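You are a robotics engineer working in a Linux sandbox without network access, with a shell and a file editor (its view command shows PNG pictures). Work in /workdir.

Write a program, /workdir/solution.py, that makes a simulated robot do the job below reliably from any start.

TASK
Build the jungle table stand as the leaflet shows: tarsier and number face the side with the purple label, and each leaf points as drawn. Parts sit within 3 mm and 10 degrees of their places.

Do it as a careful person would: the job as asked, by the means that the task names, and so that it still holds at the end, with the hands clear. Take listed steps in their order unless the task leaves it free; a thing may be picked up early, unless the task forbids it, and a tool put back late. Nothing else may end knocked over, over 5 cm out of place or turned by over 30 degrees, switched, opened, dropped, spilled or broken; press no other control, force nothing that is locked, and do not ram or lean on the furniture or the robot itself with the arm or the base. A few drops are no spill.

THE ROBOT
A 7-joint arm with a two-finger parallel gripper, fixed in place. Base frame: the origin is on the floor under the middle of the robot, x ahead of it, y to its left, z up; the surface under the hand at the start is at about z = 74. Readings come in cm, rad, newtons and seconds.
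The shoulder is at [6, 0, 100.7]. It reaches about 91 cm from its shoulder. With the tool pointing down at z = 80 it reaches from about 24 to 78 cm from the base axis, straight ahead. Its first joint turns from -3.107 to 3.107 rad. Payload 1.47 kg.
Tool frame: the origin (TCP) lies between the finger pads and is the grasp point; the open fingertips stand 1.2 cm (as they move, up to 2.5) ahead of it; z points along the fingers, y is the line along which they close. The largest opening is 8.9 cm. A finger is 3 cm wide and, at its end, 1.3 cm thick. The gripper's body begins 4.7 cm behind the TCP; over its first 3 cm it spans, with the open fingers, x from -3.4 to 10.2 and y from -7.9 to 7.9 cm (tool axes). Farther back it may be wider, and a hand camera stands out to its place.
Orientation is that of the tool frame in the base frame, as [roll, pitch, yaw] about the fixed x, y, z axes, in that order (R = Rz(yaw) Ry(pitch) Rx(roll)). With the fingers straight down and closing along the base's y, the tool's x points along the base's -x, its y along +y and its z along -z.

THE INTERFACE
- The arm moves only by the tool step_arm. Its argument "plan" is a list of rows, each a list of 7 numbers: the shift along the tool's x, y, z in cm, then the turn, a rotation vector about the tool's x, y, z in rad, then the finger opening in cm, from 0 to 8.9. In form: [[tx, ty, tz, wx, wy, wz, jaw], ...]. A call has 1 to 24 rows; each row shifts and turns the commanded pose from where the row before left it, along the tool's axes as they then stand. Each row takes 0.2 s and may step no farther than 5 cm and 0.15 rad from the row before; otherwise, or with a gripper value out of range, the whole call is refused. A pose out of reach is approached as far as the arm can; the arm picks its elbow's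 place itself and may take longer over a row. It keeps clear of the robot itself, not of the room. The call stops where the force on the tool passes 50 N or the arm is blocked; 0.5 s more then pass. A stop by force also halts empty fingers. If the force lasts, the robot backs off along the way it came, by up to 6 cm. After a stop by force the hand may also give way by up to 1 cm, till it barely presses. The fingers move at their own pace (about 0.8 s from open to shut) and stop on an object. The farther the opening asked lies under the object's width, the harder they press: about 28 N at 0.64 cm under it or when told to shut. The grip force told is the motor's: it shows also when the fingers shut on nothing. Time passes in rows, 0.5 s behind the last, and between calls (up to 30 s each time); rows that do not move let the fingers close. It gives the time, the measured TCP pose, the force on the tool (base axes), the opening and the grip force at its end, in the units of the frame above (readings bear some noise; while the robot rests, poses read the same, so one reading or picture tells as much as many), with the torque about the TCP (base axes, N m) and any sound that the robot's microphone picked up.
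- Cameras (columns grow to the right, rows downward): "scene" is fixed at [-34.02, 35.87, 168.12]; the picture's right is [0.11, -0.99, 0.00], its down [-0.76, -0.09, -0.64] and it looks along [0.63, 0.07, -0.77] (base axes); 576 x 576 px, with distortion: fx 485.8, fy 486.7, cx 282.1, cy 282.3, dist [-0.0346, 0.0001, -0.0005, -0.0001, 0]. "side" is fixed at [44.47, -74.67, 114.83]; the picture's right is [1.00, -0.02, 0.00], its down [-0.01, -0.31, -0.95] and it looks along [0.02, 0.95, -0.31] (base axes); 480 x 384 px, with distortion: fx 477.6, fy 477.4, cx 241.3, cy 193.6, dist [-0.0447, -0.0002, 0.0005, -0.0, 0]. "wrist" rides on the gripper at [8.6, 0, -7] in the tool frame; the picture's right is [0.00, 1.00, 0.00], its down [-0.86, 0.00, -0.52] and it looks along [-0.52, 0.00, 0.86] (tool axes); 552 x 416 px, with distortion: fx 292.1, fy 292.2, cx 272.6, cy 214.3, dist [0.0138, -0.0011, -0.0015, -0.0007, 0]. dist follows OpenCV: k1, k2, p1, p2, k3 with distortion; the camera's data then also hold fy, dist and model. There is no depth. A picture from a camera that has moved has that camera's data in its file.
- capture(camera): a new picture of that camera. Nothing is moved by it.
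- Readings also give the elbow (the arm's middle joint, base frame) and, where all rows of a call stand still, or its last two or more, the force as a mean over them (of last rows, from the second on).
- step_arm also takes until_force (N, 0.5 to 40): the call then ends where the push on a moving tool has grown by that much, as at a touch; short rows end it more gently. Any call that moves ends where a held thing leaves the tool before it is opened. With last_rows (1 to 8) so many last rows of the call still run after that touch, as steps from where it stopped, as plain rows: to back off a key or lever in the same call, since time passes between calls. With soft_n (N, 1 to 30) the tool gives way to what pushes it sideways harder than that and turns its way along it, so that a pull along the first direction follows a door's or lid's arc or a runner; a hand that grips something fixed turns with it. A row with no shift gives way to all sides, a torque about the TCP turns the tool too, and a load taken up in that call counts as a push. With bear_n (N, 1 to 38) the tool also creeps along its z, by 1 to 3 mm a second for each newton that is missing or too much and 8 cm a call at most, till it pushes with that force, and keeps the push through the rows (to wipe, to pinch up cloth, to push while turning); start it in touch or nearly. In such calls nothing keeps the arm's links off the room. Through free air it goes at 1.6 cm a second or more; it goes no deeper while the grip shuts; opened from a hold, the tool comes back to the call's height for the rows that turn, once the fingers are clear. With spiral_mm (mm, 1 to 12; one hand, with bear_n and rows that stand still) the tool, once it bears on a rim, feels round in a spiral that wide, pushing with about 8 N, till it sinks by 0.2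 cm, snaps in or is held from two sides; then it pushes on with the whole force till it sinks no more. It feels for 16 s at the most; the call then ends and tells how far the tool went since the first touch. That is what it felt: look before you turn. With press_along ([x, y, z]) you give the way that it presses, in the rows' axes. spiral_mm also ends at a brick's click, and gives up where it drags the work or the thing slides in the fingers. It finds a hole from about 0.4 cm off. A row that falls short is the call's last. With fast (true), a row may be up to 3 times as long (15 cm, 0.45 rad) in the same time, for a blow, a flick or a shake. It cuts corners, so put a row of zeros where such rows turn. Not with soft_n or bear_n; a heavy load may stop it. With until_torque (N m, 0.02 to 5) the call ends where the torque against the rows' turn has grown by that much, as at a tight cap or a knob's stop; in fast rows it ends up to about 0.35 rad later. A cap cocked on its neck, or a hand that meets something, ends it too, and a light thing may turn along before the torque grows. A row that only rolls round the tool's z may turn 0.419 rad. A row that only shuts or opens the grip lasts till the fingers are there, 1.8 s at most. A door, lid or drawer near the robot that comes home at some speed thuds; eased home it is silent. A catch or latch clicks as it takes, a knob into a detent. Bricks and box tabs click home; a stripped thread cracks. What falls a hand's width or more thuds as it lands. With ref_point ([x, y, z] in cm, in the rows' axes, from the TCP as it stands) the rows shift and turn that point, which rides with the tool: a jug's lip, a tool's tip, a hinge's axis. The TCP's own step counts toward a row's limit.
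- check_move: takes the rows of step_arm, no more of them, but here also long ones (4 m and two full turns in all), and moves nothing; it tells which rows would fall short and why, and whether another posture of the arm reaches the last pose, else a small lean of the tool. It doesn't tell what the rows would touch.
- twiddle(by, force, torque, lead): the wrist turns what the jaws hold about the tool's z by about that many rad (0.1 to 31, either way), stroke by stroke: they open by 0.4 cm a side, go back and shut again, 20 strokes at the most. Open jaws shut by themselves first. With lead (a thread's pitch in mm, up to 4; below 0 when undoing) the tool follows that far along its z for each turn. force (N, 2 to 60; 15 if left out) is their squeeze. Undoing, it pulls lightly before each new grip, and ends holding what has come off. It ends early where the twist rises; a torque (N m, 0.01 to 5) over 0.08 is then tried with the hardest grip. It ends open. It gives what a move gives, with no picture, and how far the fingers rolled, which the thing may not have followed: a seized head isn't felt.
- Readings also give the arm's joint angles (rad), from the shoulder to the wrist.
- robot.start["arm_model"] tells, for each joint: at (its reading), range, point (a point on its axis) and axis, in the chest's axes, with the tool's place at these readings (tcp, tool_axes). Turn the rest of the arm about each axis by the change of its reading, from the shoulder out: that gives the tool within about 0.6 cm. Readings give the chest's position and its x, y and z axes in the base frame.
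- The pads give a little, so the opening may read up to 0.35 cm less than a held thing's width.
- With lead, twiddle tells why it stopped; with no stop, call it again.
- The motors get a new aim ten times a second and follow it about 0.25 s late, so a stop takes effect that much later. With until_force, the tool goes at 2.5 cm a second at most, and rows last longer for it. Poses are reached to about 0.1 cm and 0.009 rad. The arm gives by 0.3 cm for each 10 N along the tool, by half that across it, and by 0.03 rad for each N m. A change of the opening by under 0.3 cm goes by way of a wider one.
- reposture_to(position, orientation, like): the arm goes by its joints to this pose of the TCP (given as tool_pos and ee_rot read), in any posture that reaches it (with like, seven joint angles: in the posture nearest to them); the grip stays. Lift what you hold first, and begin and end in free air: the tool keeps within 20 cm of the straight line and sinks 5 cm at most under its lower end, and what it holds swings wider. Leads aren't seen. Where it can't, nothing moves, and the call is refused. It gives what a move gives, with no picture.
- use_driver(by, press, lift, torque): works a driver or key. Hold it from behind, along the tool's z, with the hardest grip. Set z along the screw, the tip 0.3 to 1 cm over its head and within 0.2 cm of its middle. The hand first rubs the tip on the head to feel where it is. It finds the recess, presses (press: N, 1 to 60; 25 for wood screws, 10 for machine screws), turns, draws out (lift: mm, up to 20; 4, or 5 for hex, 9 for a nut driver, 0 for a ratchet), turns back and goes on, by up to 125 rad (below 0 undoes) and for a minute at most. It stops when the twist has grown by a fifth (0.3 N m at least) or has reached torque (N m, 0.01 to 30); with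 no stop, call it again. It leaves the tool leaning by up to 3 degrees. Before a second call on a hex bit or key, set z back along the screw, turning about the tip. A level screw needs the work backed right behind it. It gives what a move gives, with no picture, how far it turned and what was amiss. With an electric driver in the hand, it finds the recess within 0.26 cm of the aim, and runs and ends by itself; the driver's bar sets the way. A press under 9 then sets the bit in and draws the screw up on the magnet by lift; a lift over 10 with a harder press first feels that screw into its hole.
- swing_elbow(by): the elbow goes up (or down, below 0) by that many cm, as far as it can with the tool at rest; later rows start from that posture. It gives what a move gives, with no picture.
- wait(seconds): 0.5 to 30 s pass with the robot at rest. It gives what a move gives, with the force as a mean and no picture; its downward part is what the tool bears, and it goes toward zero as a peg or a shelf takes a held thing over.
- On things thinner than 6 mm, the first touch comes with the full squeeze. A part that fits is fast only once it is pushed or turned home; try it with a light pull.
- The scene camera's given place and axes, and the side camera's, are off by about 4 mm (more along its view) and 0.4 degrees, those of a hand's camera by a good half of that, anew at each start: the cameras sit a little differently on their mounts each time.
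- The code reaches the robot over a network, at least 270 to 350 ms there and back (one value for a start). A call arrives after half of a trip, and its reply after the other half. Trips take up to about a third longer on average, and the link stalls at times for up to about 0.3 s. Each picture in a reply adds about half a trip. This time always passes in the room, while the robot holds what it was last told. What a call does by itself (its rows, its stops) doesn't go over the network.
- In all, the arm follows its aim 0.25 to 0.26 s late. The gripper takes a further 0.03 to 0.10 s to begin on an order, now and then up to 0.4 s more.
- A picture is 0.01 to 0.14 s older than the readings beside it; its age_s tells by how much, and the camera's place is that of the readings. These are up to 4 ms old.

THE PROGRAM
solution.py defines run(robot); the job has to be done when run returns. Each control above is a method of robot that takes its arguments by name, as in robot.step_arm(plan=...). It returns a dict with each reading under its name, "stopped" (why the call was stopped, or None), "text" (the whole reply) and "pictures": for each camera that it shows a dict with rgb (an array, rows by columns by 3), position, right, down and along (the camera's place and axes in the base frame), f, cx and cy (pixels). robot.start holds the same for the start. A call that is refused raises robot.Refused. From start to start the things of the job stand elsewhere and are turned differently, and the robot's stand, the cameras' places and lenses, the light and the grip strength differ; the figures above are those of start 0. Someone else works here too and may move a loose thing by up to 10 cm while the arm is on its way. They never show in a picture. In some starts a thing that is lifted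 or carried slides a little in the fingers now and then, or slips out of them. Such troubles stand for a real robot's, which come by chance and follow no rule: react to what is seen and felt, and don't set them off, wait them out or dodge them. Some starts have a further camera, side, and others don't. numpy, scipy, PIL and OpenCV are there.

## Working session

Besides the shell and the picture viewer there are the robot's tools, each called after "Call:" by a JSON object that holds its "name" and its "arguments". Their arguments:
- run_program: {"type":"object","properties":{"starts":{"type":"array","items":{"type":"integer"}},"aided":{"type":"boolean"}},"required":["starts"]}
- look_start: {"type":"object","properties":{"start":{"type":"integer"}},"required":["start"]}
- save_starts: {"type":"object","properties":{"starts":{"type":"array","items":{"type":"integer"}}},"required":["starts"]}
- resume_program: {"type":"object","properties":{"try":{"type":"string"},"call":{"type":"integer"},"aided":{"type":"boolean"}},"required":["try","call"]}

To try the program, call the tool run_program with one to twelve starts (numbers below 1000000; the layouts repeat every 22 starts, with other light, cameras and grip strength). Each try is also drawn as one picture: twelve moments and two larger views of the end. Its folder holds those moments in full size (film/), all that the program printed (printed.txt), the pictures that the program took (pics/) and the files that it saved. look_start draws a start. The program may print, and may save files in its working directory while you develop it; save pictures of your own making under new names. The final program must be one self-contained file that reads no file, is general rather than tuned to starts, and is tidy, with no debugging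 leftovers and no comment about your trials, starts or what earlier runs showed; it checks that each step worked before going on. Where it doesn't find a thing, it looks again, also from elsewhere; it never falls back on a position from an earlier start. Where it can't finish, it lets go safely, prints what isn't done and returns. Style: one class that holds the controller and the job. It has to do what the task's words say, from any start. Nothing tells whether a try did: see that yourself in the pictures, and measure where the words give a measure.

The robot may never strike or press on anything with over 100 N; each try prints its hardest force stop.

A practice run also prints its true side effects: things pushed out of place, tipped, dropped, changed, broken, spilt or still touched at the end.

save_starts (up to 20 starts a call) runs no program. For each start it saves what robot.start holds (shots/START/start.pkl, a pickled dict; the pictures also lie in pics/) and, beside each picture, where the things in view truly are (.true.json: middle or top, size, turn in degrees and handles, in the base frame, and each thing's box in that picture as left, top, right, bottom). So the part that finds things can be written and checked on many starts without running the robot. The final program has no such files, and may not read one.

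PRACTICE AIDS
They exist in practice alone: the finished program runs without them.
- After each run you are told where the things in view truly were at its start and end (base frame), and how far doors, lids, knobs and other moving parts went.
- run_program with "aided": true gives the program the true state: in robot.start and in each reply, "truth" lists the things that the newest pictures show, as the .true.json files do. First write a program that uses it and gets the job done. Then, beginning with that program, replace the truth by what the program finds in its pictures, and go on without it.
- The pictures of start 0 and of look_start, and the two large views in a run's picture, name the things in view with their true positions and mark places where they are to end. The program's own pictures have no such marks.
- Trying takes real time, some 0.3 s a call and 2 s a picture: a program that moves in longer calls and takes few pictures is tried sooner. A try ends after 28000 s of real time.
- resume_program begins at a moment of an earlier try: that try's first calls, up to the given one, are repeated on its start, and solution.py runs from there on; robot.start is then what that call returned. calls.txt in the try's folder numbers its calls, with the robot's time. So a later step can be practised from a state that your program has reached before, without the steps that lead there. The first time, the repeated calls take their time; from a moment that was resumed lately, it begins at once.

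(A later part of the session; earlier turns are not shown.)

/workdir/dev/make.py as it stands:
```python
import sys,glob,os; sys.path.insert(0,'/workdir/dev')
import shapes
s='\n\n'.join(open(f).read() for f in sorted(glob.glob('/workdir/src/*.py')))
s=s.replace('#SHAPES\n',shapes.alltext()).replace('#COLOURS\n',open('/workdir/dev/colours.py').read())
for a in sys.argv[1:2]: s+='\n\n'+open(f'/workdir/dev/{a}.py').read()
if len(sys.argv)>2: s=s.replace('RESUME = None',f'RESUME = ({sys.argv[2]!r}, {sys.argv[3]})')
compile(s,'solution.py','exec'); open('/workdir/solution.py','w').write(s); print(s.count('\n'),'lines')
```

```bash
cd /workdir && sed -n 1,420p src/e_job.py
```

```text
# ---------------------------------------------------------------- the job

# The leaflet's steps, each with the part's kind, the step whose peg it takes (None for the plinth's),
# its place from that part, its turn from the plinth, and how much of the peg stands free.
# The purple label faces -y, and a leaf that is not turned points to the right, along x.
STEPS = {
    'stump': ('stump', None, (0, 1.2, 2.2), 0, 1.4),
    'left flower': ('flower', None, (-4.31, -3.3, 2.2), 0, 1.2),
    'right flower': ('flower', None, (4.31, -3.3, 2.2), 0, 1.2),
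    'body': ('body', 'stump', (0, 0, 2.38), 0, 1.4),
    'head': ('head', 'body', (0, 0, 4.18), 0, 1.4),
    'left ear': ('ear', 'head', (-1.45, 0, 4.0), 0, 0.9),
    'right ear': ('ear', 'head', (1.45, 0, 4.0), 0, 0.9),
    'low left cane': ('cane', None, (-8.01, 2, 2.2), 0, 1.4),
    'low right cane': ('cane', None, (8.01, 2, 2.2), 0, 1.4),
    'left leaf': ('leaf', 'low left cane', (0, 0, 5.21), np.pi, 2.6),
    'right leaf': ('leaf', 'low right cane', (0, 0, 5.21), 0, 2.6),
    'middle left cane': ('cane', 'low left cane', (0, 0, 6.4), 0, 1.4),
    'top right cane': ('cane', 'low right cane', (0, 0, 6.4), 0, 1.4),
    'back leaf': ('leaf', 'middle left cane', (0, 0, 5.21), np.pi / 2, 2.6),
    'top left cane': ('cane', 'middle left cane', (0, 0, 6.4), 0, 1.4),
    'sign': ('sign', 'top right cane', (0, 0, 5.21), 0, 2.6),
    'crown': ('crown', 'top left cane', (0, 0, 5.21), 0, 2.6),
}
STEPS = {name: Record(name=name, kind=kind, on=on, place=shift(*place) @ turn(z=yaw), peg=free)
         for name, (kind, on, place, yaw, free) in STEPS.items()}
OVER_PARTS = TABLE + 9.5
PATIENCE = {'survey': 4, 'stand': 8, 'inspection': 30}


def drawn_place(name):
    """Where the leaflet shows a part, in the plinth's frame."""
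    return np.eye(4) if name is None else drawn_place(STEPS[name].on) @ STEPS[name].place


@lru_cache(None)
def stand_shape(names):
    """The plinth with these parts on it, as one shape."""
    return build(SHAPES['plinth'] + [(colour, carry(drawn_place(name), points))
                                     for name in names for colour, points in SHAPES[STEPS[name].kind]])


def cloud_of(things):
    return np.vstack([np.zeros((0, 3))] + [carry(thing.pose, skin_of(thing.kind)) for thing in things])


def without(things, thing):
    return [other for other in things if other is not thing]


def others_than(name, names):
    return tuple(other for other in names if other != name)


class StandBuilder:
    """Finds the parts and puts them on their pegs. A step that goes wrong raises RuntimeError and is begun anew."""

    def __init__(self, robot):
        self.robot = robot
        self.jaw = WIDE
        self.stuck = self.alarmed = self.stand_lost = self.inspected = False
        self.note(robot.start)
        self.mount, self.white = np.eye(4), np.ones(3)
        self.table = self.plinth = self.held = self.lost_at = None
        self.tries = Counter()
        self.room, self.clutter = np.zeros((2, 0, 3))
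        self.loose, self.failed, self.seated = [], [], ()
        self.random = np.random.default_rng(0)

    # ------------------------------------------------------------ what is where

    def stand(self, names=None):
        return [Record(kind='plinth', pose=self.plinth)] + [
            Record(kind=STEPS[name].kind, pose=self.plinth @ drawn_place(name))
            for name in (self.seated if names is None else names)] if self.plinth is not None else []

    def things(self, but=None):
        return self.stand() + without(self.loose, but)

    def cloud(self, but=None):
        return np.vstack([self.room, cloud_of(self.things(but))])

    def fixtures(self):
        return np.vstack([self.room, cloud_of(self.stand())])

    def to_do(self):
        return [step for step in STEPS.values() if step.name not in self.seated]

    def boxes(self):
        """The hand, with what it holds."""
        boxes = hand_boxes(round(max(self.gap, self.jaw), 1))
        if self.held:
            corners = carry(self.held.pose, shape_of(self.held.kind).corners)
            boxes = np.vstack([boxes, [[corners.min(0), corners.max(0)]]])
        return boxes

    # ------------------------------------------------------------ moving

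    def note(self, reply, aim=None):
        """Takes in a reply. Rows count from the commanded pose, so that is tracked beside the measured one."""
        self.tool = shift(*reply['tool_pos']) @ turn(*Rotation.from_euler('xyz', reply['ee_rot']).as_rotvec())
        self.gap, self.joints = reply['finger_gap'], reply['joint angles']
        self.alarmed |= 'thud' in reply['text']
        self.aim = self.tool
        if aim is not None and not reply['stopped']:
            miss = (self.tool - aim)[:3, 3]
            if np.linalg.norm(miss) < 0.5 and angle_between(aim, self.tool) < 0.015:
                self.aim = shift(*0.4 * miss) @ aim
        return reply['stopped']

    def follow(self, poses, pace=4.0, **options):
        """Moves through the poses, and tells why the arm stopped early if it did."""
        rows = rows_for(self.aim, poses, self.jaw, pace)
        for first in range(0, len(rows), 24):
            some = rows[first:first + 24]
            stopped = self.note(self.robot.step_arm(plan=[row.numbers for row in some], **options), some[-1].end)
            if stopped:
                break
        if self.held and (self.gap < 0.25 or 'left the tool' in (stopped or '')):
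            self.held, self.lost_at, lost = None, self.tool[:3, 3], self.held
            raise RuntimeError(f'the {lost.kind} has left the fingers')
        return stopped

    def move(self, *poses, pace=4.0):
        """Moves through the poses, and makes up for a small miss at their end."""
        for route in (poses, poses[-1:]):
            stopped = self.follow(route, pace)
            miss = max(np.linalg.norm((self.tool - poses[-1])[:3, 3]), 15 * angle_between(self.tool, poses[-1]))
            if miss < 0.6:
                return
            if stopped or miss > 3:
                break
        self.stuck = not stopped
        raise RuntimeError(f'the arm fell short of its goal by {miss:.1f} cm ({stopped or "out of its range"})')

    def set_jaw(self, width):
        if width != self.jaw:
            self.jaw = width
            self.follow([self.aim])

    def rise(self, by):
        self.follow(within_reach([raised(self.aim, by * share) for share in (0.2, 0.5, 1)]), pace=2.0)

    def travel(self, goal):
        """Goes up, across and down, no higher than it takes to clear everything."""
        if abs(self.joints[2]) > 0.45 and lowest(self.tool, self.boxes()).min() > OVER_PARTS - 1:
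            self.note(self.robot.swing_elbow(by=20))
        boxes, cloud, routes = self.boxes(), self.cloud(), []
        for extra in (0, 2, 4, 7, 10, 14, 18, 23, 28):
            level = max(self.aim[2, 3], goal[2, 3]) + extra
            path = arc(*within_reach([raised(pose, level - pose[2, 3]) for pose in (self.aim, goal)]), 4.0)
            if lowest(path, boxes).min() > OVER_PARTS - 0.3:
                routes.append((clearance(path, boxes, cloud), path))
                if routes[-1][0] > 2.2:
                    break
        least, path = max(routes, key=lambda route: route[0], default=(0, []))
        if least < 0.3:
            raise RuntimeError('there is no clear way for the hand')
        self.move(path[0], *path, path[-1], goal, pace=4.8)

    def unwind(self):
        """Brings the arm, high over the table, to a posture with the elbow up and the wrist mid-range."""
        pose = from_polar(bearing(self.tool[:3, 3]), 40, max(self.tool[2, 3], 104), 0, -0.3, 0)
        self.stuck = False
        self.note(self.robot.reposture_to(
            position=pose[:3, 3].tolist(), orientation=Rotation.from_matrix(pose[:3, :3]).as_euler('xyz').tolist(),
            like=joints_for(pose).tolist()))

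    # ------------------------------------------------------------ looking

    def look(self):
        picture = self.robot.capture(camera='wrist')['pictures']['wrist']
        given = camera_pose(picture)
        view = make_view(picture, given @ self.mount, self.white)
        view.tool = given @ inverse(CAMERA)
        view.hand = [(finger_shape(round(self.gap, 1)), view.tool)]
        return view

    def look_at(self, point, count, near=16.0, spread=0.75, facing=(0, 0, 0)):
        """Views of a point from several sides, and by preference along the line of facing."""
        poses, costs, sights = lookouts(point, near, OVER_PARTS)
        costs -= 8 * np.abs(sights @ facing)
        costs, cloud, chosen = costs + self.random.uniform(0, 0.1, len(costs)), self.cloud(), []
        while len(chosen) < count and np.isfinite(costs).any():
            apart_by = np.arccos((sights @ sights[chosen].T).clip(-1, 1)).min(1, initial=spread)
            best = np.argmin(costs - 3 * apart_by)
            costs[best] = np.inf
            if headroom(poses[best], hand_boxes(WIDE), cloud) > 2:
                chosen.append(best)
        if not chosen:
            raise RuntimeError('there is no free place to look from')
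        views = []
        for pose in sorted(poses[chosen], key=lambda pose: to_polar(pose)[5]):
            self.travel(pose)
            self.set_jaw(WIDE)
            views.append(self.look())
        return views

    def sweep(self, distance, lean, bearings):
        views, cloud = [], self.cloud()
        for way in np.radians(bearings):
            pose = from_polar(way, distance, 101, 0, -np.radians(lean), 0)
            while headroom(pose, hand_boxes(WIDE), cloud) < 3 and pose[2, 3] < 112:
                pose = within_reach(raised(pose, 3))
            self.travel(pose)
            self.set_jaw(WIDE)
            views.append(self.look())
        return views

    def overview(self, aside=0):
        return (self.sweep(38, 28, np.arange(-58, 87, 36) + aside)
                + self.sweep(55, 47, np.arange(86, -55, -28) + aside))

    def survey(self):
        """Finds the table, the leaflet, the plinth and the parts, and how the camera sits on the hand."""
        self.mount, self.white = np.eye(4), np.ones(3)
        aside = self.random.uniform(-12, 12) if self.table else 0
        self.unwind()
        views = self.overview(aside)
        outward = self.sweep(50, 70, np.arange(-55, 100, 22) + aside)
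        self.white = white_of(views)
        for view in views + outward:
            view.rgb /= np.float32(self.white)
        self.table = map_table(views)
        leaflet = find_leaflet(views[5:] + outward) or find_leaflet(outward + self.sweep(50, 60, range(88, -50, -22)))
        self.room = np.vstack([self.table.room, leaflet.skin]) if leaflet else self.table.room
        if leaflet:
            self.table.top &= ~leaflet.shade
        plinth = find_plinth(views, self.table)
        if plinth is None:
            raise RuntimeError('the plinth is nowhere to be seen')
        close = self.look_at(carry(plinth, 3 * UP), 5, near=18, spread=1.0)
        mount, plinth = fit_mount(shape_of('plinth'), plinth, close)
        if fit(shape_of('plinth'), plinth, close, [0.1, 0.1, 0.03, 0.002, 0.002, 0.01]).match < 0.25:
            raise RuntimeError('the plinth is not where it was')
        self.mount, self.plinth = mount, plinth
        for view in views:
            view.pose = view.pose @ self.mount
        self.loose = [part for part in find_parts(views, self.table, FOLD, self.stand(), False) if part.score > 0.5]
        self.review(views)

    def missing(self, kind):
        """How many more parts of a kind are needed than are known."""
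        return sum(step.kind == kind for step in self.to_do()) - sum(part.kind == kind for part in self.loose)

    def is_gone(self, part, views):
        seen = agreement(shape_of(part.kind), part.pose, views, solids_of(self.things(part)))
        return seen.inside < 0.25 and seen.area > 0.15 * shape_of(part.kind).radius ** 2

    def review(self, views):
        """Forgets the loose parts that the views miss, and looks in them for the missing ones."""
        self.loose = [part for part in self.loose if not self.is_gone(part, views)]
        kinds = [kind for kind in FOLD if self.missing(kind) > 0]
        for part in find_parts(views, self.table, kinds, self.things(), True) if kinds else []:
            if part.score > 0.45 and self.missing(part.kind) > 0:
                self.loose.append(part)

    def search(self, kind):
        """Looks for a missing part: first where it was lost, then all over the table."""
        if self.lost_at is not None:
            self.review(self.look_at(np.r_[self.lost_at[:2], TABLE], 2, near=28))
        self.lost_at = None
        if self.missing(kind) > 0:
            self.review(self.overview(self.random.uniform(-12, 12)))
        if not any(part.kind == kind for part in self.loose):
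            raise RuntimeError(f'no {kind} is to be seen')

    def measure(self, part):
        """Looks closely at a loose part, and at what is round it; from more sides if its front is in doubt."""
        views, others = self.look_at(middle_of(part), 2), self.things(part)
        turns = {'cane': spins(3, 4), 'stump': spins(3, 4), 'flower': spins(2, 6), 'ear': spins(4)}
        guesses = [refine(part.kind, part.pose @ spin, views, solids_of(others))
                   for spin in turns.get(part.kind, spins(1))]
        if max(guess.score for guess in guesses) < 0.62:
            guesses += find_parts(views, self.table, [part.kind], others, True, middle_of(part))
        best = max(guesses, key=lambda guess: guess.score)
        if best.score < 0.35:
            self.loose, self.lost_at = without(self.loose, part), middle_of(part)
            raise RuntimeError(f'the {part.kind} is not where it was')
        moved = apart(best, part) > 3
        part.pose, part.score, part.views = best.pose, best.score, views
        if part.kind == 'ear' and not moved:
            self.find_front(part)
        self.review(views)
        self.clutter = find_clutter(middle_of(part), views, solids_of(self.things()))
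        return self.measure(part) if moved else part

    def find_front(self, ear):
        """Settles which side of an ear is the red one."""
        for last in (False, True):
            red = red_share(ear.pose, ear.views, solids_of(self.things(ear)))
            if last or abs(red) > 0.3:
                ear.pose = ear.pose @ turn(z=np.pi * (red < 0))
                return
            ear.views += self.look_at(middle_of(ear), 2, facing=ear.pose[:3, 1])

    def track_stand(self, views, others=()):
        """Brings the plinth's pose up to date."""
        result = fit(stand_shape(self.seated), self.plinth, views, [0.3, 0.3, 0.03, 0.002, 0.002, 0.02],
                     [*solids_of(self.loose), *others])
        self.stand_lost = result.match < 0.25
        if self.stand_lost:
            raise RuntimeError('the stand is not where it was')
        self.plinth = levelled(result.pose)

    def find_stand(self):
        """Finds the stand again after it has been moved."""
        shape = stand_shape(self.seated)
        views = self.look_at(carry(self.plinth, shape.middle), 3, near=32)
        result = fit(shape, find_shifted(shape, self.plinth, views), views, [0.6, 0.6, 0.03, 0.002, 0.002, 0.1],
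                     solids_of(self.loose), reaches=(10, 8, 6, 4, 3, 2))
        if result.match > 0.25:
            self.plinth = levelled(result.pose)
        self.track_stand(views)

    def find_seat(self, step, views, others=()):
        """Where the part of a step belongs, on its peg as that stands now."""
        self.track_stand(views, others)
        drawn = self.plinth @ drawn_place(step.name)
        if step.on is None:
            return drawn
        rest = solids_of(self.stand(others_than(step.on, self.seated)))
        support = fit(shape_of(STEPS[step.on].kind), self.plinth @ drawn_place(step.on), views,
                      [0.15, 0.15, 0.02, 0.005, 0.005, 0.05], [*rest, *others], reaches=(4, 3, 2, 2))
        seat = support.pose @ step.place
        return shift(*seat[:3, 3]) @ turn(z=heading(drawn) + 0.6 * wrap(heading(seat) - heading(drawn)))

    def measure_held(self, view):
        """Brings the pose of the part in the fingers up to date.

        It may have slid down in them or turned, but a turn can be told only where much of its outline shows.
        """
        kind, pose = self.held.kind, self.held.pose
        shape, own = shape_of(kind), Record(**vars(view))
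        own.pose, own.hand = inverse(view.tool) @ view.pose, [(view.hand[0][0], np.eye(4))]
        plain = outline(shape, pose, own).weight.sum() > 17
        aside = 0.08 if plain else 0.03
        guesses = [fit(shape, raised(view.tool @ pose, -drop), [view], [aside, aside, 0.17, 0.01, 0.01, 0.02],
                       reaches=(8, 6, 4, 3, 2, 2)) for drop in (0, 0.5, 1)]
        result = guesses[np.argmax([guess.match for guess in guesses] - np.array([0, 0.12, 0.15]))]
        result.pose = inverse(view.tool) @ result.pose
        if plain:
            angles = (-0.3, -0.2, -0.13, -0.07, 0.07, 0.13, 0.2, 0.3) if result.match < 0.45 else ()
            starts = [result.pose] + [nudge(pose, np.r_[0, 0, 0, 0, angle, 0], 2 * UP) for angle in angles]
            starts += [pose @ turn(z=angle) for angle in angles if kind == 'leaf']
            free = 0.06 if kind == 'leaf' else 0.004
            turned = max((fit(shape, start, [own], [0.3, 0.08, 0.4, free, 0.06, free], reaches=(12, 8, 6, 4, 3, 2))
                          for start in starts), key=lambda guess: guess.match)
            if turned.match > max(result.match + 0.12, 0.3 + 2 / (turned.seen + 1)):
                result = turned
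        if result.match > 0.25:
            self.held.pose = result.pose
        elif plain and agreement(shape, pose, [own]).inside < 0.6:
            raise RuntimeError(f'the {kind} sits badly in the fingers')

    # ------------------------------------------------------------ choosing grips

    def at_source(self, part, grips, cloud):
        """How the grips suit a part where it is. Those that may snag, or are like one that failed, cost more."""
        floor = max(carry(part.pose, shape_of(part.kind).corners)[:, 2].min(), TABLE)
        source = judge(grips, part.pose, floor, cloud)
        source.cost += 5 * (1 - 0.6 ** snags(grips, part.pose, self.clutter))
        for tool in self.failed:
            change = part.pose @ grips.pose - tool
            source.cost += 6 * np.exp(-((change * [2, 2, 2, 0.6]) ** 2).sum((1, 2)) / 2)
        return source

    def at_seat(self, step, grips, cloud):
        """How the grips suit a part's seat. Those that hide the part from the camera cost more."""
        seat = self.plinth @ drawn_place(step.name)
        beside_peg = cloud[np.linalg.norm((cloud - seat[:3, 3])[:, :2], axis=1) > 1.6]
        goals = [judge(grips, seat @ spin, TABLE + 2.2, beside_peg) for spin in spins(FOLD[step.kind])]
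        for goal in goals:
            goal.cost += 4 * (grips.pose[:, 2, 0] - 0.17).clip(0)
        return goals

    def at_spots(self, part, grips, cloud, tilt):
        """How they suit some free places on the bare table, well within reach, with the part raised to a tilt."""
        shape = shape_of(part.kind)
        margin, edge = (cv2.distanceTransform(np.uint8(area), cv2.DIST_L2, 3)
                        for area in (self.table.bare & self.table.top, self.table.top))
        spots = CELLS[margin > max(shape.radius, 3)]
        taken = np.vstack([cloud, cloud_of(self.stand(STEPS))])
        free = cKDTree(taken[:, :2]).query(spots[:, :2])[0] - shape.radius
        off = np.abs(np.linalg.norm((spots - SHOULDER)[:, :2], axis=1) - 48)
        lying = min(tilt_of(part.pose), 1)
        worth = (free.clip(max=8 + 6 * lying) + 0.4 * cell_value(edge, spots).clip(max=8 + 8 * lying)
                 - 0.4 * (off - 8).clip(0) - 0.03 * np.linalg.norm(spots - part.pose[:3, 3], axis=1)
                 + 0.3 * cell_value(margin, spots).clip(max=9) + self.random.uniform(0, 0.5, len(spots)))
        chosen = []
        for spot in spots[free > 1.5][np.argsort(-worth[free > 1.5])]:
            if len(chosen) < 3 and all(np.linalg.norm(spot - other) > 10 for other in chosen):
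                chosen.append(spot)
        lean = turn(*unit(np.cross(part.pose[:3, 2], UP) + [1e-6, 0, 0]) * (tilt_of(part.pose) - tilt)) @ part.pose
        rests = [grounded(part.kind, spin @ lean, 0) for spin in spins(12)]
        return [judge(grips, shift(*spot - carry(rest, shape.middle) * [1, 1, 0]) @ rest, TABLE, cloud)
                for spot in chosen for rest in rests]

    def at_stages(self, part, grips, cloud, tilt):
        """The same, with what it costs to go on from there: to the part's peg, or if it lies, to stand it up."""
        goals = [goal for goal in self.at_spots(part, grips, cloud, tilt) if np.isfinite(goal.cost).any()]
        steps = [step for step in self.to_do() if step.kind == part.kind]
        if goals and steps:
            staged = Record(kind=part.kind, pose=goals[0].pose)
            later = grip_set(fine_rows(part.kind) if tilt < 0.7 else rough_rows(staged))
            ends = self.at_seat(steps[0], later, cloud) if tilt < 0.7 else self.at_spots(staged, later, cloud, 0.2)
            for goal in goals:
                onward = best_grip(later, judge(later, goal.pose, TABLE, cloud), ends, 14)
                goal.cost += 2 * tilt + (onward.cost if onward else 15)
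        return goals

    def in_the_way(self, grip, pose, but):
        """The loose part that comes nearest to the hand in a grip."""
        boxes = gripping_boxes(grip.width)
        return min(without(self.loose, but), key=lambda part: headroom(pose @ grip.pose, boxes, cloud_of([part])))

    def parts_for(self, kind):
        """The loose parts that are to be used, in their order: those near the stand go first."""
        parts = sorted((part for part in self.loose if part.kind == kind), key=lambda part: -part.score)
        return sorted(parts[:len(parts) + min(self.missing(kind), 0)],
```

```bash
cd /workdir && sed -n 420,720p src/e_job.py
```

```text
        return sorted(parts[:len(parts) + min(self.missing(kind), 0)],
                      key=lambda part: np.linalg.norm((part.pose - self.plinth)[:2, 3]))

    def hemmed_in(self):
        """A part that the growing stand would make hard to get at."""
        for kind in FOLD:
            steps = [step.name for step in self.to_do() if step.kind == kind]
            for part, name in zip(self.parts_for(kind), steps):
                names = list(STEPS)[:list(STEPS).index(name)]
                cloud = cloud_of(self.stand(names))
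                if len(names) > len(self.seated) + 1 and np.linalg.norm((cloud - middle_of(part))[:, :2], axis=1).min() < 10:
                    grips = grip_set(fine_rows(kind))
                    now, then = (best_grip(grips, self.at_source(part, grips, things), [ANYWHERE])
                                 for things in (cloud_of(self.stand()), cloud))
                    if now and (then is None or then.cost > now.cost + 2.5):
                        return part
        return None

    # ------------------------------------------------------------ handling

    def hover(self, pose, grip):
        """Brings the opened fingers over a thing."""
        self.set_jaw(opening(grip.width))
        grasp = pose @ grip.pose
        self.travel(within_reach(raised(grasp, max(OVER_PARTS - lowest(grasp, self.boxes()).min(), 4.5))))

    def grasp(self, kind, pose, grip):
        """Lowers the fingers round a thing and closes them on it."""
        grasp = pose @ grip.pose
        self.failed.append(grasp)
        stopped = self.follow([within_reach(raised(grasp, 4)), raised(grasp, 1), grasp], pace=1.0, until_force=5)
        if stopped and self.tool[2, 3] > grasp[2, 3] + 0.4:
            raise RuntimeError(f'the fingers met something beside the {kind}')
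        if not stopped and np.linalg.norm((self.tool - grasp)[:3, 3]) > 0.25:
            self.move(grasp)
        self.set_jaw(0.0)
        if not 0.6 * grip.width < self.gap < grip.width + 0.2:
            self.set_jaw(opening(grip.width))
            raise RuntimeError(f'the fingers did not close on the {kind} as they should')
        self.failed.clear()
        slip = (inverse(grasp) @ self.tool)[:3, 3] * [1, 0, 1]
        self.held = Record(kind=kind, pose=shift(*-slip) @ inverse(grip.pose), width=grip.width, source=pose)

    def pick(self, part, grip):
        """Takes hold of a measured part and lifts it."""
        self.hover(part.pose, grip)
        view = self.look()
        if any(self.is_gone(other, [view]) for other in self.loose if apart(other, part) < 12):
            self.lost_at = middle_of(part)
            self.review([view])
            raise RuntimeError('something has been moved')
        part.pose = fit(shape_of(part.kind), part.pose, [*part.views, view], [0.2, 0.2, 0.2, 0.02, 0.02, 0.05],
                        solids_of(self.things(part)), reaches=(3, 2, 2)).pose
        self.grasp(part.kind, part.pose, grip)
        self.loose = without(self.loose, part)
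        self.rise(4)

    def let_go(self):
        held, self.held = self.held, None
        self.set_jaw(opening(held.width))
        self.rise(6.5)

    def holding_at(self, pose, height=0.0):
        """The tool pose that puts the held part at, or above, a pose."""
        return raised(pose, height) @ inverse(self.held.pose)

    def set_down(self, pose):
        """Puts the held part on a free place of the table."""
        self.travel(within_reach(self.holding_at(pose, OVER_PARTS - TABLE)))
        planned = self.holding_at(pose)
        with suppress(RuntimeError):
            self.measure_held(self.look())
        tool = self.holding_at(pose)
        if lowest(tool, self.boxes()[:-1]).min() < TABLE + 0.1 or not arm_for(tool).can:
            tool = planned
        self.move(within_reach(raised(tool, 5)), raised(tool, 1.5), pace=2.0)
        spare = lowest(tool, self.boxes()[:-1]).min() - TABLE - 0.3
        self.follow([raised(tool, -np.clip(spare, 1, 4))], pace=0.25, until_force=3)
        part = Record(kind=self.held.kind, pose=self.tool @ self.held.pose, score=0.9)
        self.let_go()
        self.loose.append(part)
        return part

    def put_away(self):
        """Frees the hand of the part that it holds."""
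        part = Record(kind=self.held.kind, pose=self.tool @ self.held.pose)
        grips = grip_set([(inverse(self.held.pose), self.held.width, 0.0)])
        grip = best_grip(grips, ANYWHERE, self.at_stages(part, grips, self.cloud(), 0))
        self.set_down(grip.goal if grip else self.held.source)

    def move_aside(self, part, limit=np.inf, depth=0):
        """Brings a measured part to a free place, as nearly upright as it can, if that costs less than the limit.

        If there is no limit and no way, it first moves the part that is in the way.
        """
        tilt, cloud = tilt_of(part.pose), self.cloud(part)
        grips = grip_set(rough_rows(part) + (fine_rows(part.kind) if tilt < 0.7 else []))
        tilts = (0, 0.7, 1.1) if part.kind == 'leaf' else (0, 0.2, np.pi / 2) if tilt > 1.95 else (0, 0.2)
        stages = [goal for less in {min(tilt, other) for other in (*tilts, np.pi)}
                  for goal in self.at_stages(part, grips, cloud, less)]
        grip = best_grip(grips, self.at_source(part, grips, cloud), stages, limit)
        if grip:
            self.pick(part, grip)
            self.set_down(grip.goal).moved = tilt < 0.7
        if grip or np.isfinite(limit):
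            return grip is not None
        grip = best_grip(grips, self.at_source(part, grips, self.fixtures()), [ANYWHERE])
        if grip is None or depth > 1 or len(self.loose) < 2:
            raise RuntimeError(f'the {part.kind} cannot be gripped where it is')
        return self.move_aside(self.measure(self.in_the_way(grip, part.pose, part)), depth=depth + 1)

    def press(self, seat):
        """Lowers the held part onto its peg as long as it gives, and tells how far above its seat it ends."""
        heights = [np.inf]
        goal = self.holding_at(seat, -0.5)
        while len(heights) < 3 or heights[-2] - heights[-1] > 0.12:
            self.follow([goal], pace=0.4, until_force=6)
            heights.append((self.tool @ self.held.pose - seat)[2, 3])
            if heights[-1] < 0.3:
                break
            goal = raised(self.aim, -heights[-1] - 0.5)
        return heights[-1]

    def insert(self, step, seat):
        """Carries the held part to its peg, pushes it home and lets go."""
        hover = 7 if step.kind == 'ear' else step.peg + 3  # Lower down, an ear would not stand out from the head.
        self.travel(within_reach(self.holding_at(seat, max(hover, OVER_PARTS - seat[2, 3]))))
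        for attempt in range(8):
            self.move(within_reach(self.holding_at(seat, hover)), pace=2.0)
            view = self.look()
            self.measure_held(view)
            found = self.find_seat(step, [view], [(shape_of(step.kind), view.tool @ self.held.pose)])
            seat = min((found @ spin for spin in spins(FOLD[step.kind])), key=lambda pose: angle_between(pose, seat))
            aside = shift(*carry(turn(z=2.4 * attempt), [min(0.04 * attempt, 0.14), 0, 0]))
            self.move(self.holding_at(aside @ seat, step.peg + 1), pace=1.0)
            if self.press(aside @ seat) < step.peg / 2:
                return self.let_go()
        raise RuntimeError(f'the {step.name} does not go onto its peg')

    def check(self, step, views):
        """How the part of a step sits on its peg."""
        shape, seat, others = shape_of(step.kind), self.plinth @ drawn_place(step.name), solids_of(self.stand())
        result = fit(shape, seat, views, [0.06, 0.06, 0.5, 0.02, 0.02, 0.08], others)
        seen = agreement(shape, result.pose, views, others)
        off = inverse(seat) @ result.pose
        result.there = seen.inside > 0.45 and result.match > 0.27
        result.home = result.there and off[2, 3] < 0.3 and abs(heading(off)) < 0.17
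        return result

    # ------------------------------------------------------------ the steps

    def nearer_place(self):
        """A free place to which the plinth can be slid if its pegs are too far away to work on, or else None."""
        def strain(pose):
            pegs = [carry(pose, STEPS[name].place[:3, 3]) for name in ('low left cane', 'low right cane')]
            return np.linalg.norm((pegs - SHOULDER)[:, :2], axis=1).max()

        if strain(self.plinth) < 70:
            return None
        foot = skin_of('plinth') * [1, 1, 0]
        floor = self.table.bare | (cKDTree(carry(self.plinth, foot)).query(CELLS)[0] < 2)
        things = cKDTree(np.vstack([self.room, cloud_of(self.loose)])[:, :2])
        margin = min(things.query(carry(self.plinth, foot)[:, :2])[0].min(), 2) - 0.2
        places = []
        for x, y, angle in product(range(-14, 15, 2), range(-14, 15, 2), np.arange(-0.9, 0.91, 0.15)):
            path = [shift(x * share, y * share) @ self.plinth @ turn(z=angle * share) for share in (1, 0.75, 0.5, 0.25)]
            places.append((max(strain(path[0]), 64) + 0.15 * np.hypot(x, y) + abs(angle), path))
        for cost, path in sorted(places, key=lambda place: place[0]):
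            if cost > strain(self.plinth) - 2:
                break
            points = np.array([carry(pose, foot) for pose in path])
            if cell_value(floor, points).mean(1).min() > 0.995 and things.query(points[..., :2])[0].min() > margin:
                return path[0]
        return None

    def place_plinth(self, goal):
        """Takes the plinth by its middle peg, eases it off the table and slides it to a place."""
        grips, cloud = grip_set(fine_rows('plinth')), np.vstack([self.room, cloud_of(self.loose)])
        grip = best_grip(grips, judge(grips, self.plinth, TABLE + 2.2, cloud), [judge(grips, goal, TABLE + 2.2, cloud)])
        if grip is None:
            raise RuntimeError('the plinth cannot be gripped where it is')
        self.hover(self.plinth, grip)
        self.track_stand([self.look()])
        self.grasp('plinth', self.plinth, grip)
        self.stand_lost = True
        try:
            self.follow([raised(self.aim, 0.8), self.holding_at(goal, 0.8)], pace=0.6)
            self.follow([raised(self.aim, -1.5)], pace=0.2, until_force=10)
        finally:
            self.plinth = levelled(self.tool @ inverse(grip.pose))
            if self.held:
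                self.let_go()

    def settle(self, step, views):
        """Counts a step as done if its part is home. A part that sits amiss is counted as loose again."""
        result = self.check(step, views)
        if not result.home:
            result = self.check(step, self.look_at(carry(result.pose, shape_of(step.kind).middle), 2))
        if result.home or result.there and self.tries['reseating', step.name] > 1:
            self.seated, self.lost_at = self.seated + (step.name,), None
        elif result.there:
            self.tries['reseating', step.name] += 1
            self.loose.append(Record(kind=step.kind, pose=result.pose, score=1.0, moved=True))
        else:
            self.lost_at = result.pose[:3, 3]

    def do_step(self, step):
        """Fetches a part and seats it, or moves a part to where that can be done."""
        if self.missing(step.kind) > 0:
            seat = carry(self.plinth @ drawn_place(step.name), shape_of(step.kind).middle)
            if self.lost_at is not None and np.linalg.norm((self.lost_at - seat)[:2]) < 4:
                self.settle(step, self.look_at(seat, 1))
            if step.name in self.seated:
                return None
        if self.missing(step.kind) > 0:
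            self.search(step.kind)
        early = self.hemmed_in()
        if early:
            return self.move_aside(self.measure(early))
        part = self.measure(self.parts_for(step.kind)[0])
        grips, cloud = grip_set(fine_rows(part.kind)), self.cloud(part)
        seats = self.at_seat(step, grips, cloud)
        ideal = best_grip(grips, ANYWHERE, self.at_seat(step, grips, self.fixtures()))
        if ideal is None:
            raise RuntimeError('the hand has no room at the peg')
        if best_grip(grips, ANYWHERE, seats, ideal.cost + 2) is None:
            return self.move_aside(self.measure(self.in_the_way(ideal, ideal.goal, part)))
        grip = best_grip(grips, self.at_source(part, grips, cloud), seats) if tilt_of(part.pose) < 0.7 else None
        if grip is None:
            return self.move_aside(part)
        if grip.cost > ideal.cost + 2.5 and not getattr(part, 'moved', False) and self.move_aside(part, grip.cost + 1):
            return None
        self.pick(part, grip)
        self.insert(step, grip.goal)
        return self.settle(step, [self.look()])

    def inspect(self):
        """Looks the stand over, and takes up again the steps whose parts have come off."""
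        views = self.look_at(carry(self.plinth, 11 * UP), 3, near=28, spread=1.0, facing=self.plinth[:3, 1] / 2)
        self.track_stand(views)
        for name, thing in reversed(list(zip(self.seated, self.stand()[1:]))):
            result = fit(shape_of(thing.kind), thing.pose, views, [0.06, 0.06, 0.03, 0.005, 0.005, 0.03],
                         solids_of(self.stand(others_than(name, self.seated))), reaches=(3, 2, 2))
            if result.match < 0.25 and result.seen > 25:
                self.seated, self.lost_at = others_than(name, self.seated), middle_of(thing)
        self.inspected, self.alarmed = not self.to_do(), False

    def next_move(self):
        """The name of what is to be done now, and the action that does it."""
        if self.plinth is None:
            return 'survey', self.survey
        if self.stand_lost:
            return 'stand', self.find_stand
        goal = None if self.seated or self.tries['plinth'] > 1 else self.nearer_place()
        if goal is not None:
            return 'plinth', partial(self.place_plinth, goal)
        if self.to_do() and not (self.alarmed and self.seated):
            return self.to_do()[0].name, partial(self.do_step, self.to_do()[0])
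        return 'inspection', self.inspect

    def recover(self):
        """Gets the hand clear and empty after a trouble."""
        self.rise(5)
        if self.stuck:
            self.rise(112 - self.tool[2, 3])
            self.unwind()
        if self.held:
            self.put_away()

    def attempt(self, name, action):
        self.tries[name] += 1
        try:
            action()
        except (RuntimeError, self.robot.Refused) as trouble:
            print(f'{name}: {trouble}')
            return False
        return True

    def lower_and_let_go(self):
        """Lowers the held part to whatever is under it."""
        self.follow([raised(self.aim, TABLE - lowest(self.aim, self.boxes()).min())], pace=0.5, until_force=3)
        self.let_go()

    def work(self):
        while not self.inspected:
            name, action = self.next_move()
            if self.tries[name] >= PATIENCE.get(name, 30):
                break
            if not self.attempt(name, action):
                any(self.attempt('recovery', self.recover) for _ in range(3))
            if self.held:
                self.attempt('letting go', self.lower_and_let_go)
        self.attempt('leaving', partial(self.rise, 8))
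        if self.to_do():
            print('Not done: ' + ', '.join(step.name for step in self.to_do()))
        else:
            print('The stand is built.' if self.inspected else 'The stand is built, but could not be looked over.')


def run(robot):
    StandBuilder(robot).work()
```

```bash
cd /workdir && cat src/d_plan.py; python3 dev/make.py
```

```text
# ---------------------------------------------------------------- room for the hand and the arm

SHOULDER = np.array([6.0, 0.0, 100.7])
UPPER_ARM, FOREARM, STRETCH = 29.8, 35.1, 64.6
WIDE = 8.9
FINGERS_DOWN = turn(x=np.pi)
CAMERA = shift(8.6, 0, -7) @ turn(y=-0.5435) @ turn(z=np.pi / 2)


def fingertip(gap):
    """How far the fingers reach beyond the tool's origin."""
    return np.sqrt(5.5 ** 2 - (gap / 2 - 0.85) ** 2) - 3


@lru_cache(None)
def hand_boxes(gap):
    """The hand as boxes in the tool frame, each by two far corners. The first six are the fingers."""
    tip, y = fingertip(gap), gap / 2
    finger = np.array([[[-1.55, y, tip - 2.5], [1.55, y + 1.35, tip]],
                       [[-1.55, y, tip - 4.6], [1.55, y + 2.0, tip - 2.5]],
                       [[-1.9, y - 0.3, -10], [1.9, y + 3.5, tip - 4.6]]])
    return np.vstack([finger, np.sort(finger * [1, -1, 1], axis=1),
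                      [[[-3.5, -3.9, -15], [3.5, 3.9, -4.7]], [[6.3, -2.7, -11.5], [11.5, 2.7, -5.2]],
                       [[3.0, -2.0, -15], [9.0, 2.0, -9]], [[-4.8, -4.8, -30], [4.8, 4.8, -13]]]])


@lru_cache(None)
def gripping_boxes(width):
    """The same for a grip, with all the room that the fingers sweep as they close and open."""
    both = np.concatenate([hand_boxes(opening(width)), hand_boxes(width)], 1)
    return np.stack([both.min(1), both.max(1)], 1)


@lru_cache(None)
def finger_shape(gap):
    return build([('hand', box(*corners.T.ravel())) for corners in hand_boxes(gap)[:6]])


def lowest(tools, boxes):
    """How low each box of the hand comes at these tool poses."""
    slopes = tools[..., None, 2, :3]
    return np.minimum(boxes[..., 0, :] * slopes, boxes[..., 1, :] * slopes) @ np.ones(3) + tools[..., None, 2, 3]


def bearing(point):
    return np.arctan2(point[1] - SHOULDER[1], point[0] - SHOULDER[0])


def to_polar(pose):
    """A tool pose as bearing, distance, height, two leans and its roll from the bearing."""
    way = bearing(pose[:3, 3])
    local = turn(z=-way) @ pose
    lean = unit(np.cross(-UP, local[:3, 2])) * np.arccos(np.clip(-local[2, 2], -1, 1))
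    roll = heading(turn(*-lean) @ local @ FINGERS_DOWN)
    return np.array([way, np.linalg.norm((pose[:3, 3] - SHOULDER)[:2]), pose[2, 3], *lean[:2], roll])


def from_polar(way, distance, height, lean_x, lean_y, roll):
    return (shift(*SHOULDER[:2], height) @ turn(z=way) @ shift(distance)
            @ turn(lean_x, lean_y) @ turn(z=roll) @ FINGERS_DOWN)


def arm_for(tools):
    """Where elbow and wrist are, from the shoulder, with the elbow up; and whether the arm can stand so."""
    def dot(a, b):
        return (a * b).sum(-1, keepdims=True)

    side, axis, place = tools[..., :3, 0], tools[..., :3, 2], tools[..., :3, 3] - SHOULDER
    back = place - 24.7 * axis
    sideways = unit(np.cross(UP, back))
    out = level = unit(np.cross(axis, sideways))
    for _ in range(2):
        wrist = back - 7.6 * out
        span = np.sqrt(dot(wrist, wrist))
        ahead = ((UPPER_ARM ** 2 - FOREARM ** 2 + span ** 2) / (2 * span)).clip(-UPPER_ARM, UPPER_ARM)
        elbow = unit(wrist) * ahead + unit(np.cross(wrist, sideways)) * np.sqrt(UPPER_ARM ** 2 - ahead ** 2)
        across = unit(wrist - elbow) - axis * dot(unit(wrist - elbow), axis)
        out = unit(across + level * (0.4 - dot(across, level)).clip(0))
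    roll = np.arccos(np.minimum(dot(side, out), dot(side, level)).clip(-1, 1))[..., 0]
    nearest = np.min([np.linalg.norm(point[..., :2], axis=-1) for point in (place - 3 * side, place + 11 * side, back)], 0)
    span = span[..., 0]
    return Record(elbow=elbow, wrist=wrist, back=back, span=span, roll=roll,
                  can=(span > 19) & (span < STRETCH) & (roll < 2.8) & (nearest > 15))


def joints_for(pose):
    """Roughly the joint angles, with the elbow up, for a tool that leans straight outward."""
    arm = arm_for(pose)
    way, _, _, _, lean, roll = to_polar(pose)
    links = carry(turn(z=-way), [arm.elbow, arm.wrist - arm.elbow])
    upper, fore = np.arctan2(links[:, 0], links[:, 2])
    return np.array([way, upper - 0.177, 0, fore - upper + 0.4, 0, np.pi - fore - 0.223 + lean, -roll])


def within_reach(poses):
    """The poses, drawn in toward the shoulder where the arm would not reach them."""
    poses = np.array(poses)
    out, up = np.split(arm_for(poses).wrist, [2], axis=-1)
    excess = np.linalg.norm(out, axis=-1, keepdims=True) - np.sqrt(((STRETCH + 0.1) ** 2 - up ** 2).clip(0))
    poses[..., :2, 3] -= unit(out) * excess.clip(0)
    return poses


def arc(start, goal, pace):
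    """Poses on an arc round the shoulder, along which the wrist never rolls through its stop."""
    here = to_polar(start)
    change = to_polar(goal) - here
    length = np.linalg.norm([change[0] * (here[1] + max(change[1], 0)), change[1], change[2]])
    angle = abs(change[0] + change[5]) + np.linalg.norm(change[3:5]) + abs(change[0]) / 2
    count = int(max(length / pace, angle / 0.14)) + 1
    return within_reach([from_polar(*here + change * k / count) for k in range(count + 1)])


def rows_for(start, poses, jaw, pace):
    """Rows of step_arm that lead through the poses in straight lines."""
    rows = []
    for goal in poses:
        change = np.r_[(goal - start)[:3, 3], rotation_of(goal @ inverse(start))]
        count = int(max(np.linalg.norm(change[:3]) / pace, np.linalg.norm(change[3:]) / 0.145)) + 1
        for _ in range(count):
            end = nudge(start, change / count, start[:3, 3])
            step = inverse(start) @ end
            rows.append(Record(numbers=np.r_[step[:3, 3], rotation_of(step), jaw].tolist(), end=end))
            start = end
    return rows


def clearance(tools, boxes, cloud):
    """How near the hand or the forearm comes to any of the points, at any of the tool poses."""
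    arm, least = arm_for(tools), 4.0
    for tool, elbow, wrist, back in zip(tools, arm.elbow, arm.wrist, arm.back):
        x, y, z = local = tool[:3, :3].T @ (cloud - tool[:3, 3]).T
        local = local[:, (np.abs(x - 1) < 15) & (np.abs(y) < 12) & (np.abs(z + 10) < 24)]
        outside = np.maximum(boxes[:, 0, :, None] - local, local - boxes[:, 1, :, None]).clip(0)
        least = min(least, np.sqrt((outside ** 2).sum(1).min(initial=16)))
        high = cloud[cloud[:, 2] > SHOULDER[2] + min(wrist[2], back[2]) - 11] - SHOULDER
        for start, end in ((elbow, wrist), (wrist, back)):
            share = ((high - start) @ (end - start) / np.sum((end - start) ** 2)).clip(0, 1)
            least = min(least, np.linalg.norm(high - start - np.outer(share, end - start), axis=1).min(initial=20) - 7.5)
        if least <= 0:
            break
    return least


def headroom(tool, boxes, cloud):
    """The least clearance on the way straight up from a pose."""
    return clearance(within_reach([raised(tool, lift) for lift in (0, 2, 4.5, 8, 13)]), boxes, cloud)


def lookouts(point, near, floor):
    """Tool poses that have the point in the middle of the picture, with their costs and directions of view."""
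    poses, costs = [], []
    for lean, roll, back in product(np.radians([0, 20, 40, 55, 70]), np.radians(range(-150, 151, 30)), (0, 3, 6, 10, 15, 21)):
        turned = turn(z=bearing(point)) @ turn(y=-lean) @ turn(z=roll) @ FINGERS_DOWN
        poses.append(shift(*point - carry(turned @ CAMERA, UP * (near + back))) @ turned)
        costs.append(lean + 0.12 * back + 0.12 * abs(roll))
    poses, costs = np.array(poses), np.array(costs)
    arm, sights = arm_for(poses), (poses @ CAMERA)[:, :3, 2]
    can = arm.can & (arm.span < STRETCH - 1.5) & (lowest(poses, hand_boxes(WIDE)).min(1) > floor)
    return poses[can], (costs + 4 * (sights[:, 2] + 0.88).clip(0) + 2 * (-sights[:, 2] - 0.88).clip(0))[can], sights[can]


# ---------------------------------------------------------------- grips

def hold(height, width, depth, axes, cost=0.0, span=0.0, y=0.0):
    """A place to grip: its height on the part's axis, its width, how far past it the tips should go,
    the headings of the closing line in degrees, and how far it spreads to both sides."""
    return Record(place=shift(0, y, height), width=width, depth=depth, axes=np.radians(axes), cost=cost, span=span)


# The places where the fingers square a part up as they close.
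SQUARE, FACES, SIDES = range(0, 360, 90), (90, 270), (0, 180)
HOLDS = {
    'plinth': [hold(3.0, 0.95, 0.6, SQUARE, y=1.2)],
    'cane': [hold(6.5, 1.0, 1.15, SQUARE)],
    'stump': [hold(3.15, 1.0, 0.65, SQUARE)],
    'body': [hold(4.95, 1.0, 0.65, SQUARE)],
    'head': [hold(4.55, 0.6, 0.42, FACES, 0, 1.3), hold(2.2, 5.7, 1.0, SIDES, 3)],
    'ear': [hold(1.5, 1.25, 0.7, FACES)],
    'flower': [hold(2.1, 2.8, 0.9, range(30, 360, 60))],
    'leaf': [hold(0.65, 2.7, 0.5, FACES), hold(0.65, 2.7, 0.5, (70, 110, 250, 290), 1)],
    'sign': [hold(5.6, 0.8, 1.0, FACES), hold(5.3, 4.8, 0.8, SIDES, 3)],
    'crown': [hold(5.0, 3.7, 1.2, range(45, 360, 90))],
}


def grip_set(rows):
    """Grips as arrays, from rows of (the tool's pose on the part, width, cost)."""
    poses, widths, costs = (np.array(column) for column in zip(*rows))
    return Record(pose=poses, width=widths, cost=costs, boxes=np.array([gripping_boxes(w) for w in widths.round(2)]))


def opening(width):
    return round(min(width + 1.2, WIDE), 1)


@lru_cache(None)
def fine_rows(kind):
    """The grips on a standing part's holds in which the fingers touch it nowhere else."""
    rows = []
    for place in HOLDS[kind]:
        for axis, pitch in product(place.axes, np.radians(range(-70, 71, 10))):
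            frame = place.place @ turn(z=axis + np.pi / 2) @ FINGERS_DOWN @ turn(y=pitch)
            x, y, z = carry(inverse(frame), skin_of(kind)).T
            for aside in (0.0,) if place.span else (0.0, -0.55, 0.55, -1.1, 1.1):
                in_the_way = (np.abs(y) > place.width / 2 + 0.08) & (np.abs(x - aside) < 1.7)
                deepest = min(place.depth, z[in_the_way].min(initial=9) - 0.12, z.min() + 6.5)
                for depth in np.arange(deepest, 0.2 + place.span * abs(np.sin(pitch)), -0.25):
                    cost = place.cost + 0.6 * abs(aside) + 2 * (1 - depth / place.depth) + 1.5 * abs(pitch)
                    rows.append((frame @ shift(aside, 0, depth - fingertip(place.width)), place.width, cost))
    return rows


def pinches(skin, frame, pace):
    """The ways to pinch a set of points with the fingers turned as in a frame: their places, widths and costs.

    Both contacts must lie well inside the pads and face each other, and the way down must be free.
    """
    x, y, z = carry(inverse(frame), skin).T
    up, plane = frame[2, :3], np.c_[x, z]
    aside, tip = (grid.reshape(-1, 1) for grid in np.meshgrid(
        np.arange(x.min() - 1, x.max() + 1, pace), np.arange(z.min() + 0.5, z.min() + 6.5, min(pace, 0.4))))
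    under = (np.abs(x - aside) < 1.8) & (z < tip + 0.2)
    height = frame[2, 3] + (aside * up[0] + tip * up[2])[:, 0] - 1.55 * abs(up[0])
    some = under.any(1) & (height > skin[:, 2].min())
    aside, tip, under = aside[some], tip[some], under[some]
    low, high = np.where(under, y, 9).min(1, keepdims=True), np.where(under, y, -9).max(1, keepdims=True)
    width, centre = (high - low)[:, 0], (high + low) / 2
    blocked = np.any([(np.abs(x - lift * up[0] - aside) < 1.8) & (z - lift * up[2] < tip + 0.2)
                      & (np.abs(y - lift * up[1] - centre) > (high - low) / 2 + 0.3) for lift in (0.7, 1.5, 3, 5)], (0, 2))
    short = np.where(under, np.abs(y - np.array([low, high])), 9)
    inside = (np.minimum(1.55 - np.abs(x - aside), tip - z) - 7 * short).max(2).min(0).clip(0.01, 1.2)
    weights = np.exp(-short / 0.07)
    weights /= weights.sum(2, keepdims=True)
    contacts = weights @ plane
    spreads = np.sqrt((weights @ (plane ** 2).sum(1) - (contacts ** 2).sum(2)).clip(0))
    skew = (np.linalg.norm(contacts[0] - contacts[1], axis=1) - spreads.sum(0)).clip(0) / width.clip(0.1)
    cost = 0.5 + (0.8 + 0.16 * np.linalg.norm(contacts.mean(0), axis=1)) / inside + 6 * skew + 0.1 * width
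    good = (inside > 0.25) & (skew < 0.3) & (width > 0.7) & (width < 7.5) & ~blocked
    return zip(np.c_[aside, centre, tip - fingertip(width.clip(max=WIDE))[:, None]][good], width[good], cost[good])


def rough_rows(part):
    """Grips on a part, however it lies, that close along a level line or a nearly level axis of the part."""
    skin, lead = carry(part.pose, skin_of(part.kind)), part.pose[:2, 2 if tilt_of(part.pose) > 0.7 else 0]
    lines = [(np.arctan2(lead[1], lead[0]) + way, 0) for way in np.radians(range(0, 180, 15))]
    lines += [(np.arctan2(x, -y), np.arcsin(z)) for x, y, z in part.pose[:3, :3].T if 0.1 < abs(z) < 0.55]
    rows = []
    for (way, slope), pitch in product(lines, np.radians(range(-80, 81, 10))):
        frame = shift(*middle_of(part)) @ turn(z=way) @ FINGERS_DOWN @ turn(x=-slope) @ turn(y=pitch)
        for (place, width, cost), flip in product(pinches(skin, frame, shape_of(part.kind).radius / 6), spins(2)):
            rows.append((inverse(part.pose) @ frame @ shift(*place) @ flip, width, cost))
    return rows


def judge(grips, pose, floor, cloud):
    """What each grip costs on a part at this pose: a quick share for all, and a slow one on demand."""
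    tools = pose @ grips.pose
    low, lean = lowest(tools, grips.boxes) - floor, np.arccos(np.clip(-tools[:, 2, 2], -1, 1))
    tips, rest = np.minimum(low[:, 0], low[:, 3]), low[:, [2, 5, 6, 7, 8, 9]].min(1)
    cost = np.where((tips > 0.1) & (rest > 1.6) & (lean < 1.5), lean ** 2 + 0.8 * (1 - tips).clip(0), np.inf)
    free = np.isfinite(cost)
    arm, above = arm_for(tools[free]), arm_for(raised(tools[free], 4))
    strain = 0.15 * (above.span - 60).clip(0) + 0.1 * arm.roll + 1.5 * (arm.roll - 2.4).clip(0)
    cost[free] += np.where(arm.can & above.can, strain, np.inf)
    near = cloud[np.linalg.norm((cloud - pose[:3, 3])[:, :2], axis=1) < 45]

    @lru_cache(None)
    def crowding(k):
        least = headroom(tools[k], grips.boxes[k], near)
        return 1.5 * max(1.6 - least, 0) ** 2 if least > 0.25 else np.inf

    return Record(pose=pose, cost=cost, crowding=crowding)


def snags(grips, pose, clutter):
    """How many of the points would lie under or between the fingers in each grip."""
    counts = []
    for tool, width in zip(pose @ grips.pose, grips.width):
        x, y, z = carry(inverse(tool), clutter).T
        counts.append(np.sum((np.abs(x) < 1.7) & (np.abs(y) < opening(width) / 2 + 1.5) & (z < fingertip(width) + 0.1)))
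    return np.array(counts)


ANYWHERE = Record(pose=None, cost=0, crowding=lambda k: 0)


def best_grip(grips, source, goals, limit=np.inf):
    """The cheapest grip that suits both the place where a part is and one of the places to go to."""
    costs = np.array([grips.cost + source.cost + goal.cost for goal in goals] or [grips.cost + np.inf]).T
    best = None
    for k in np.argsort(costs.min(1))[:4000]:
        if costs[k].min() >= limit:
            break
        for g in np.argsort(costs[k])[:8]:
            cost = costs[k, g] + source.crowding(k)
            if cost < limit and cost + goals[g].crowding(k) < limit:
                limit = cost + goals[g].crowding(k)
                best = Record(pose=grips.pose[k], width=grips.width[k], cost=limit, goal=goals[g].pose)
    return best
1861 lines
```

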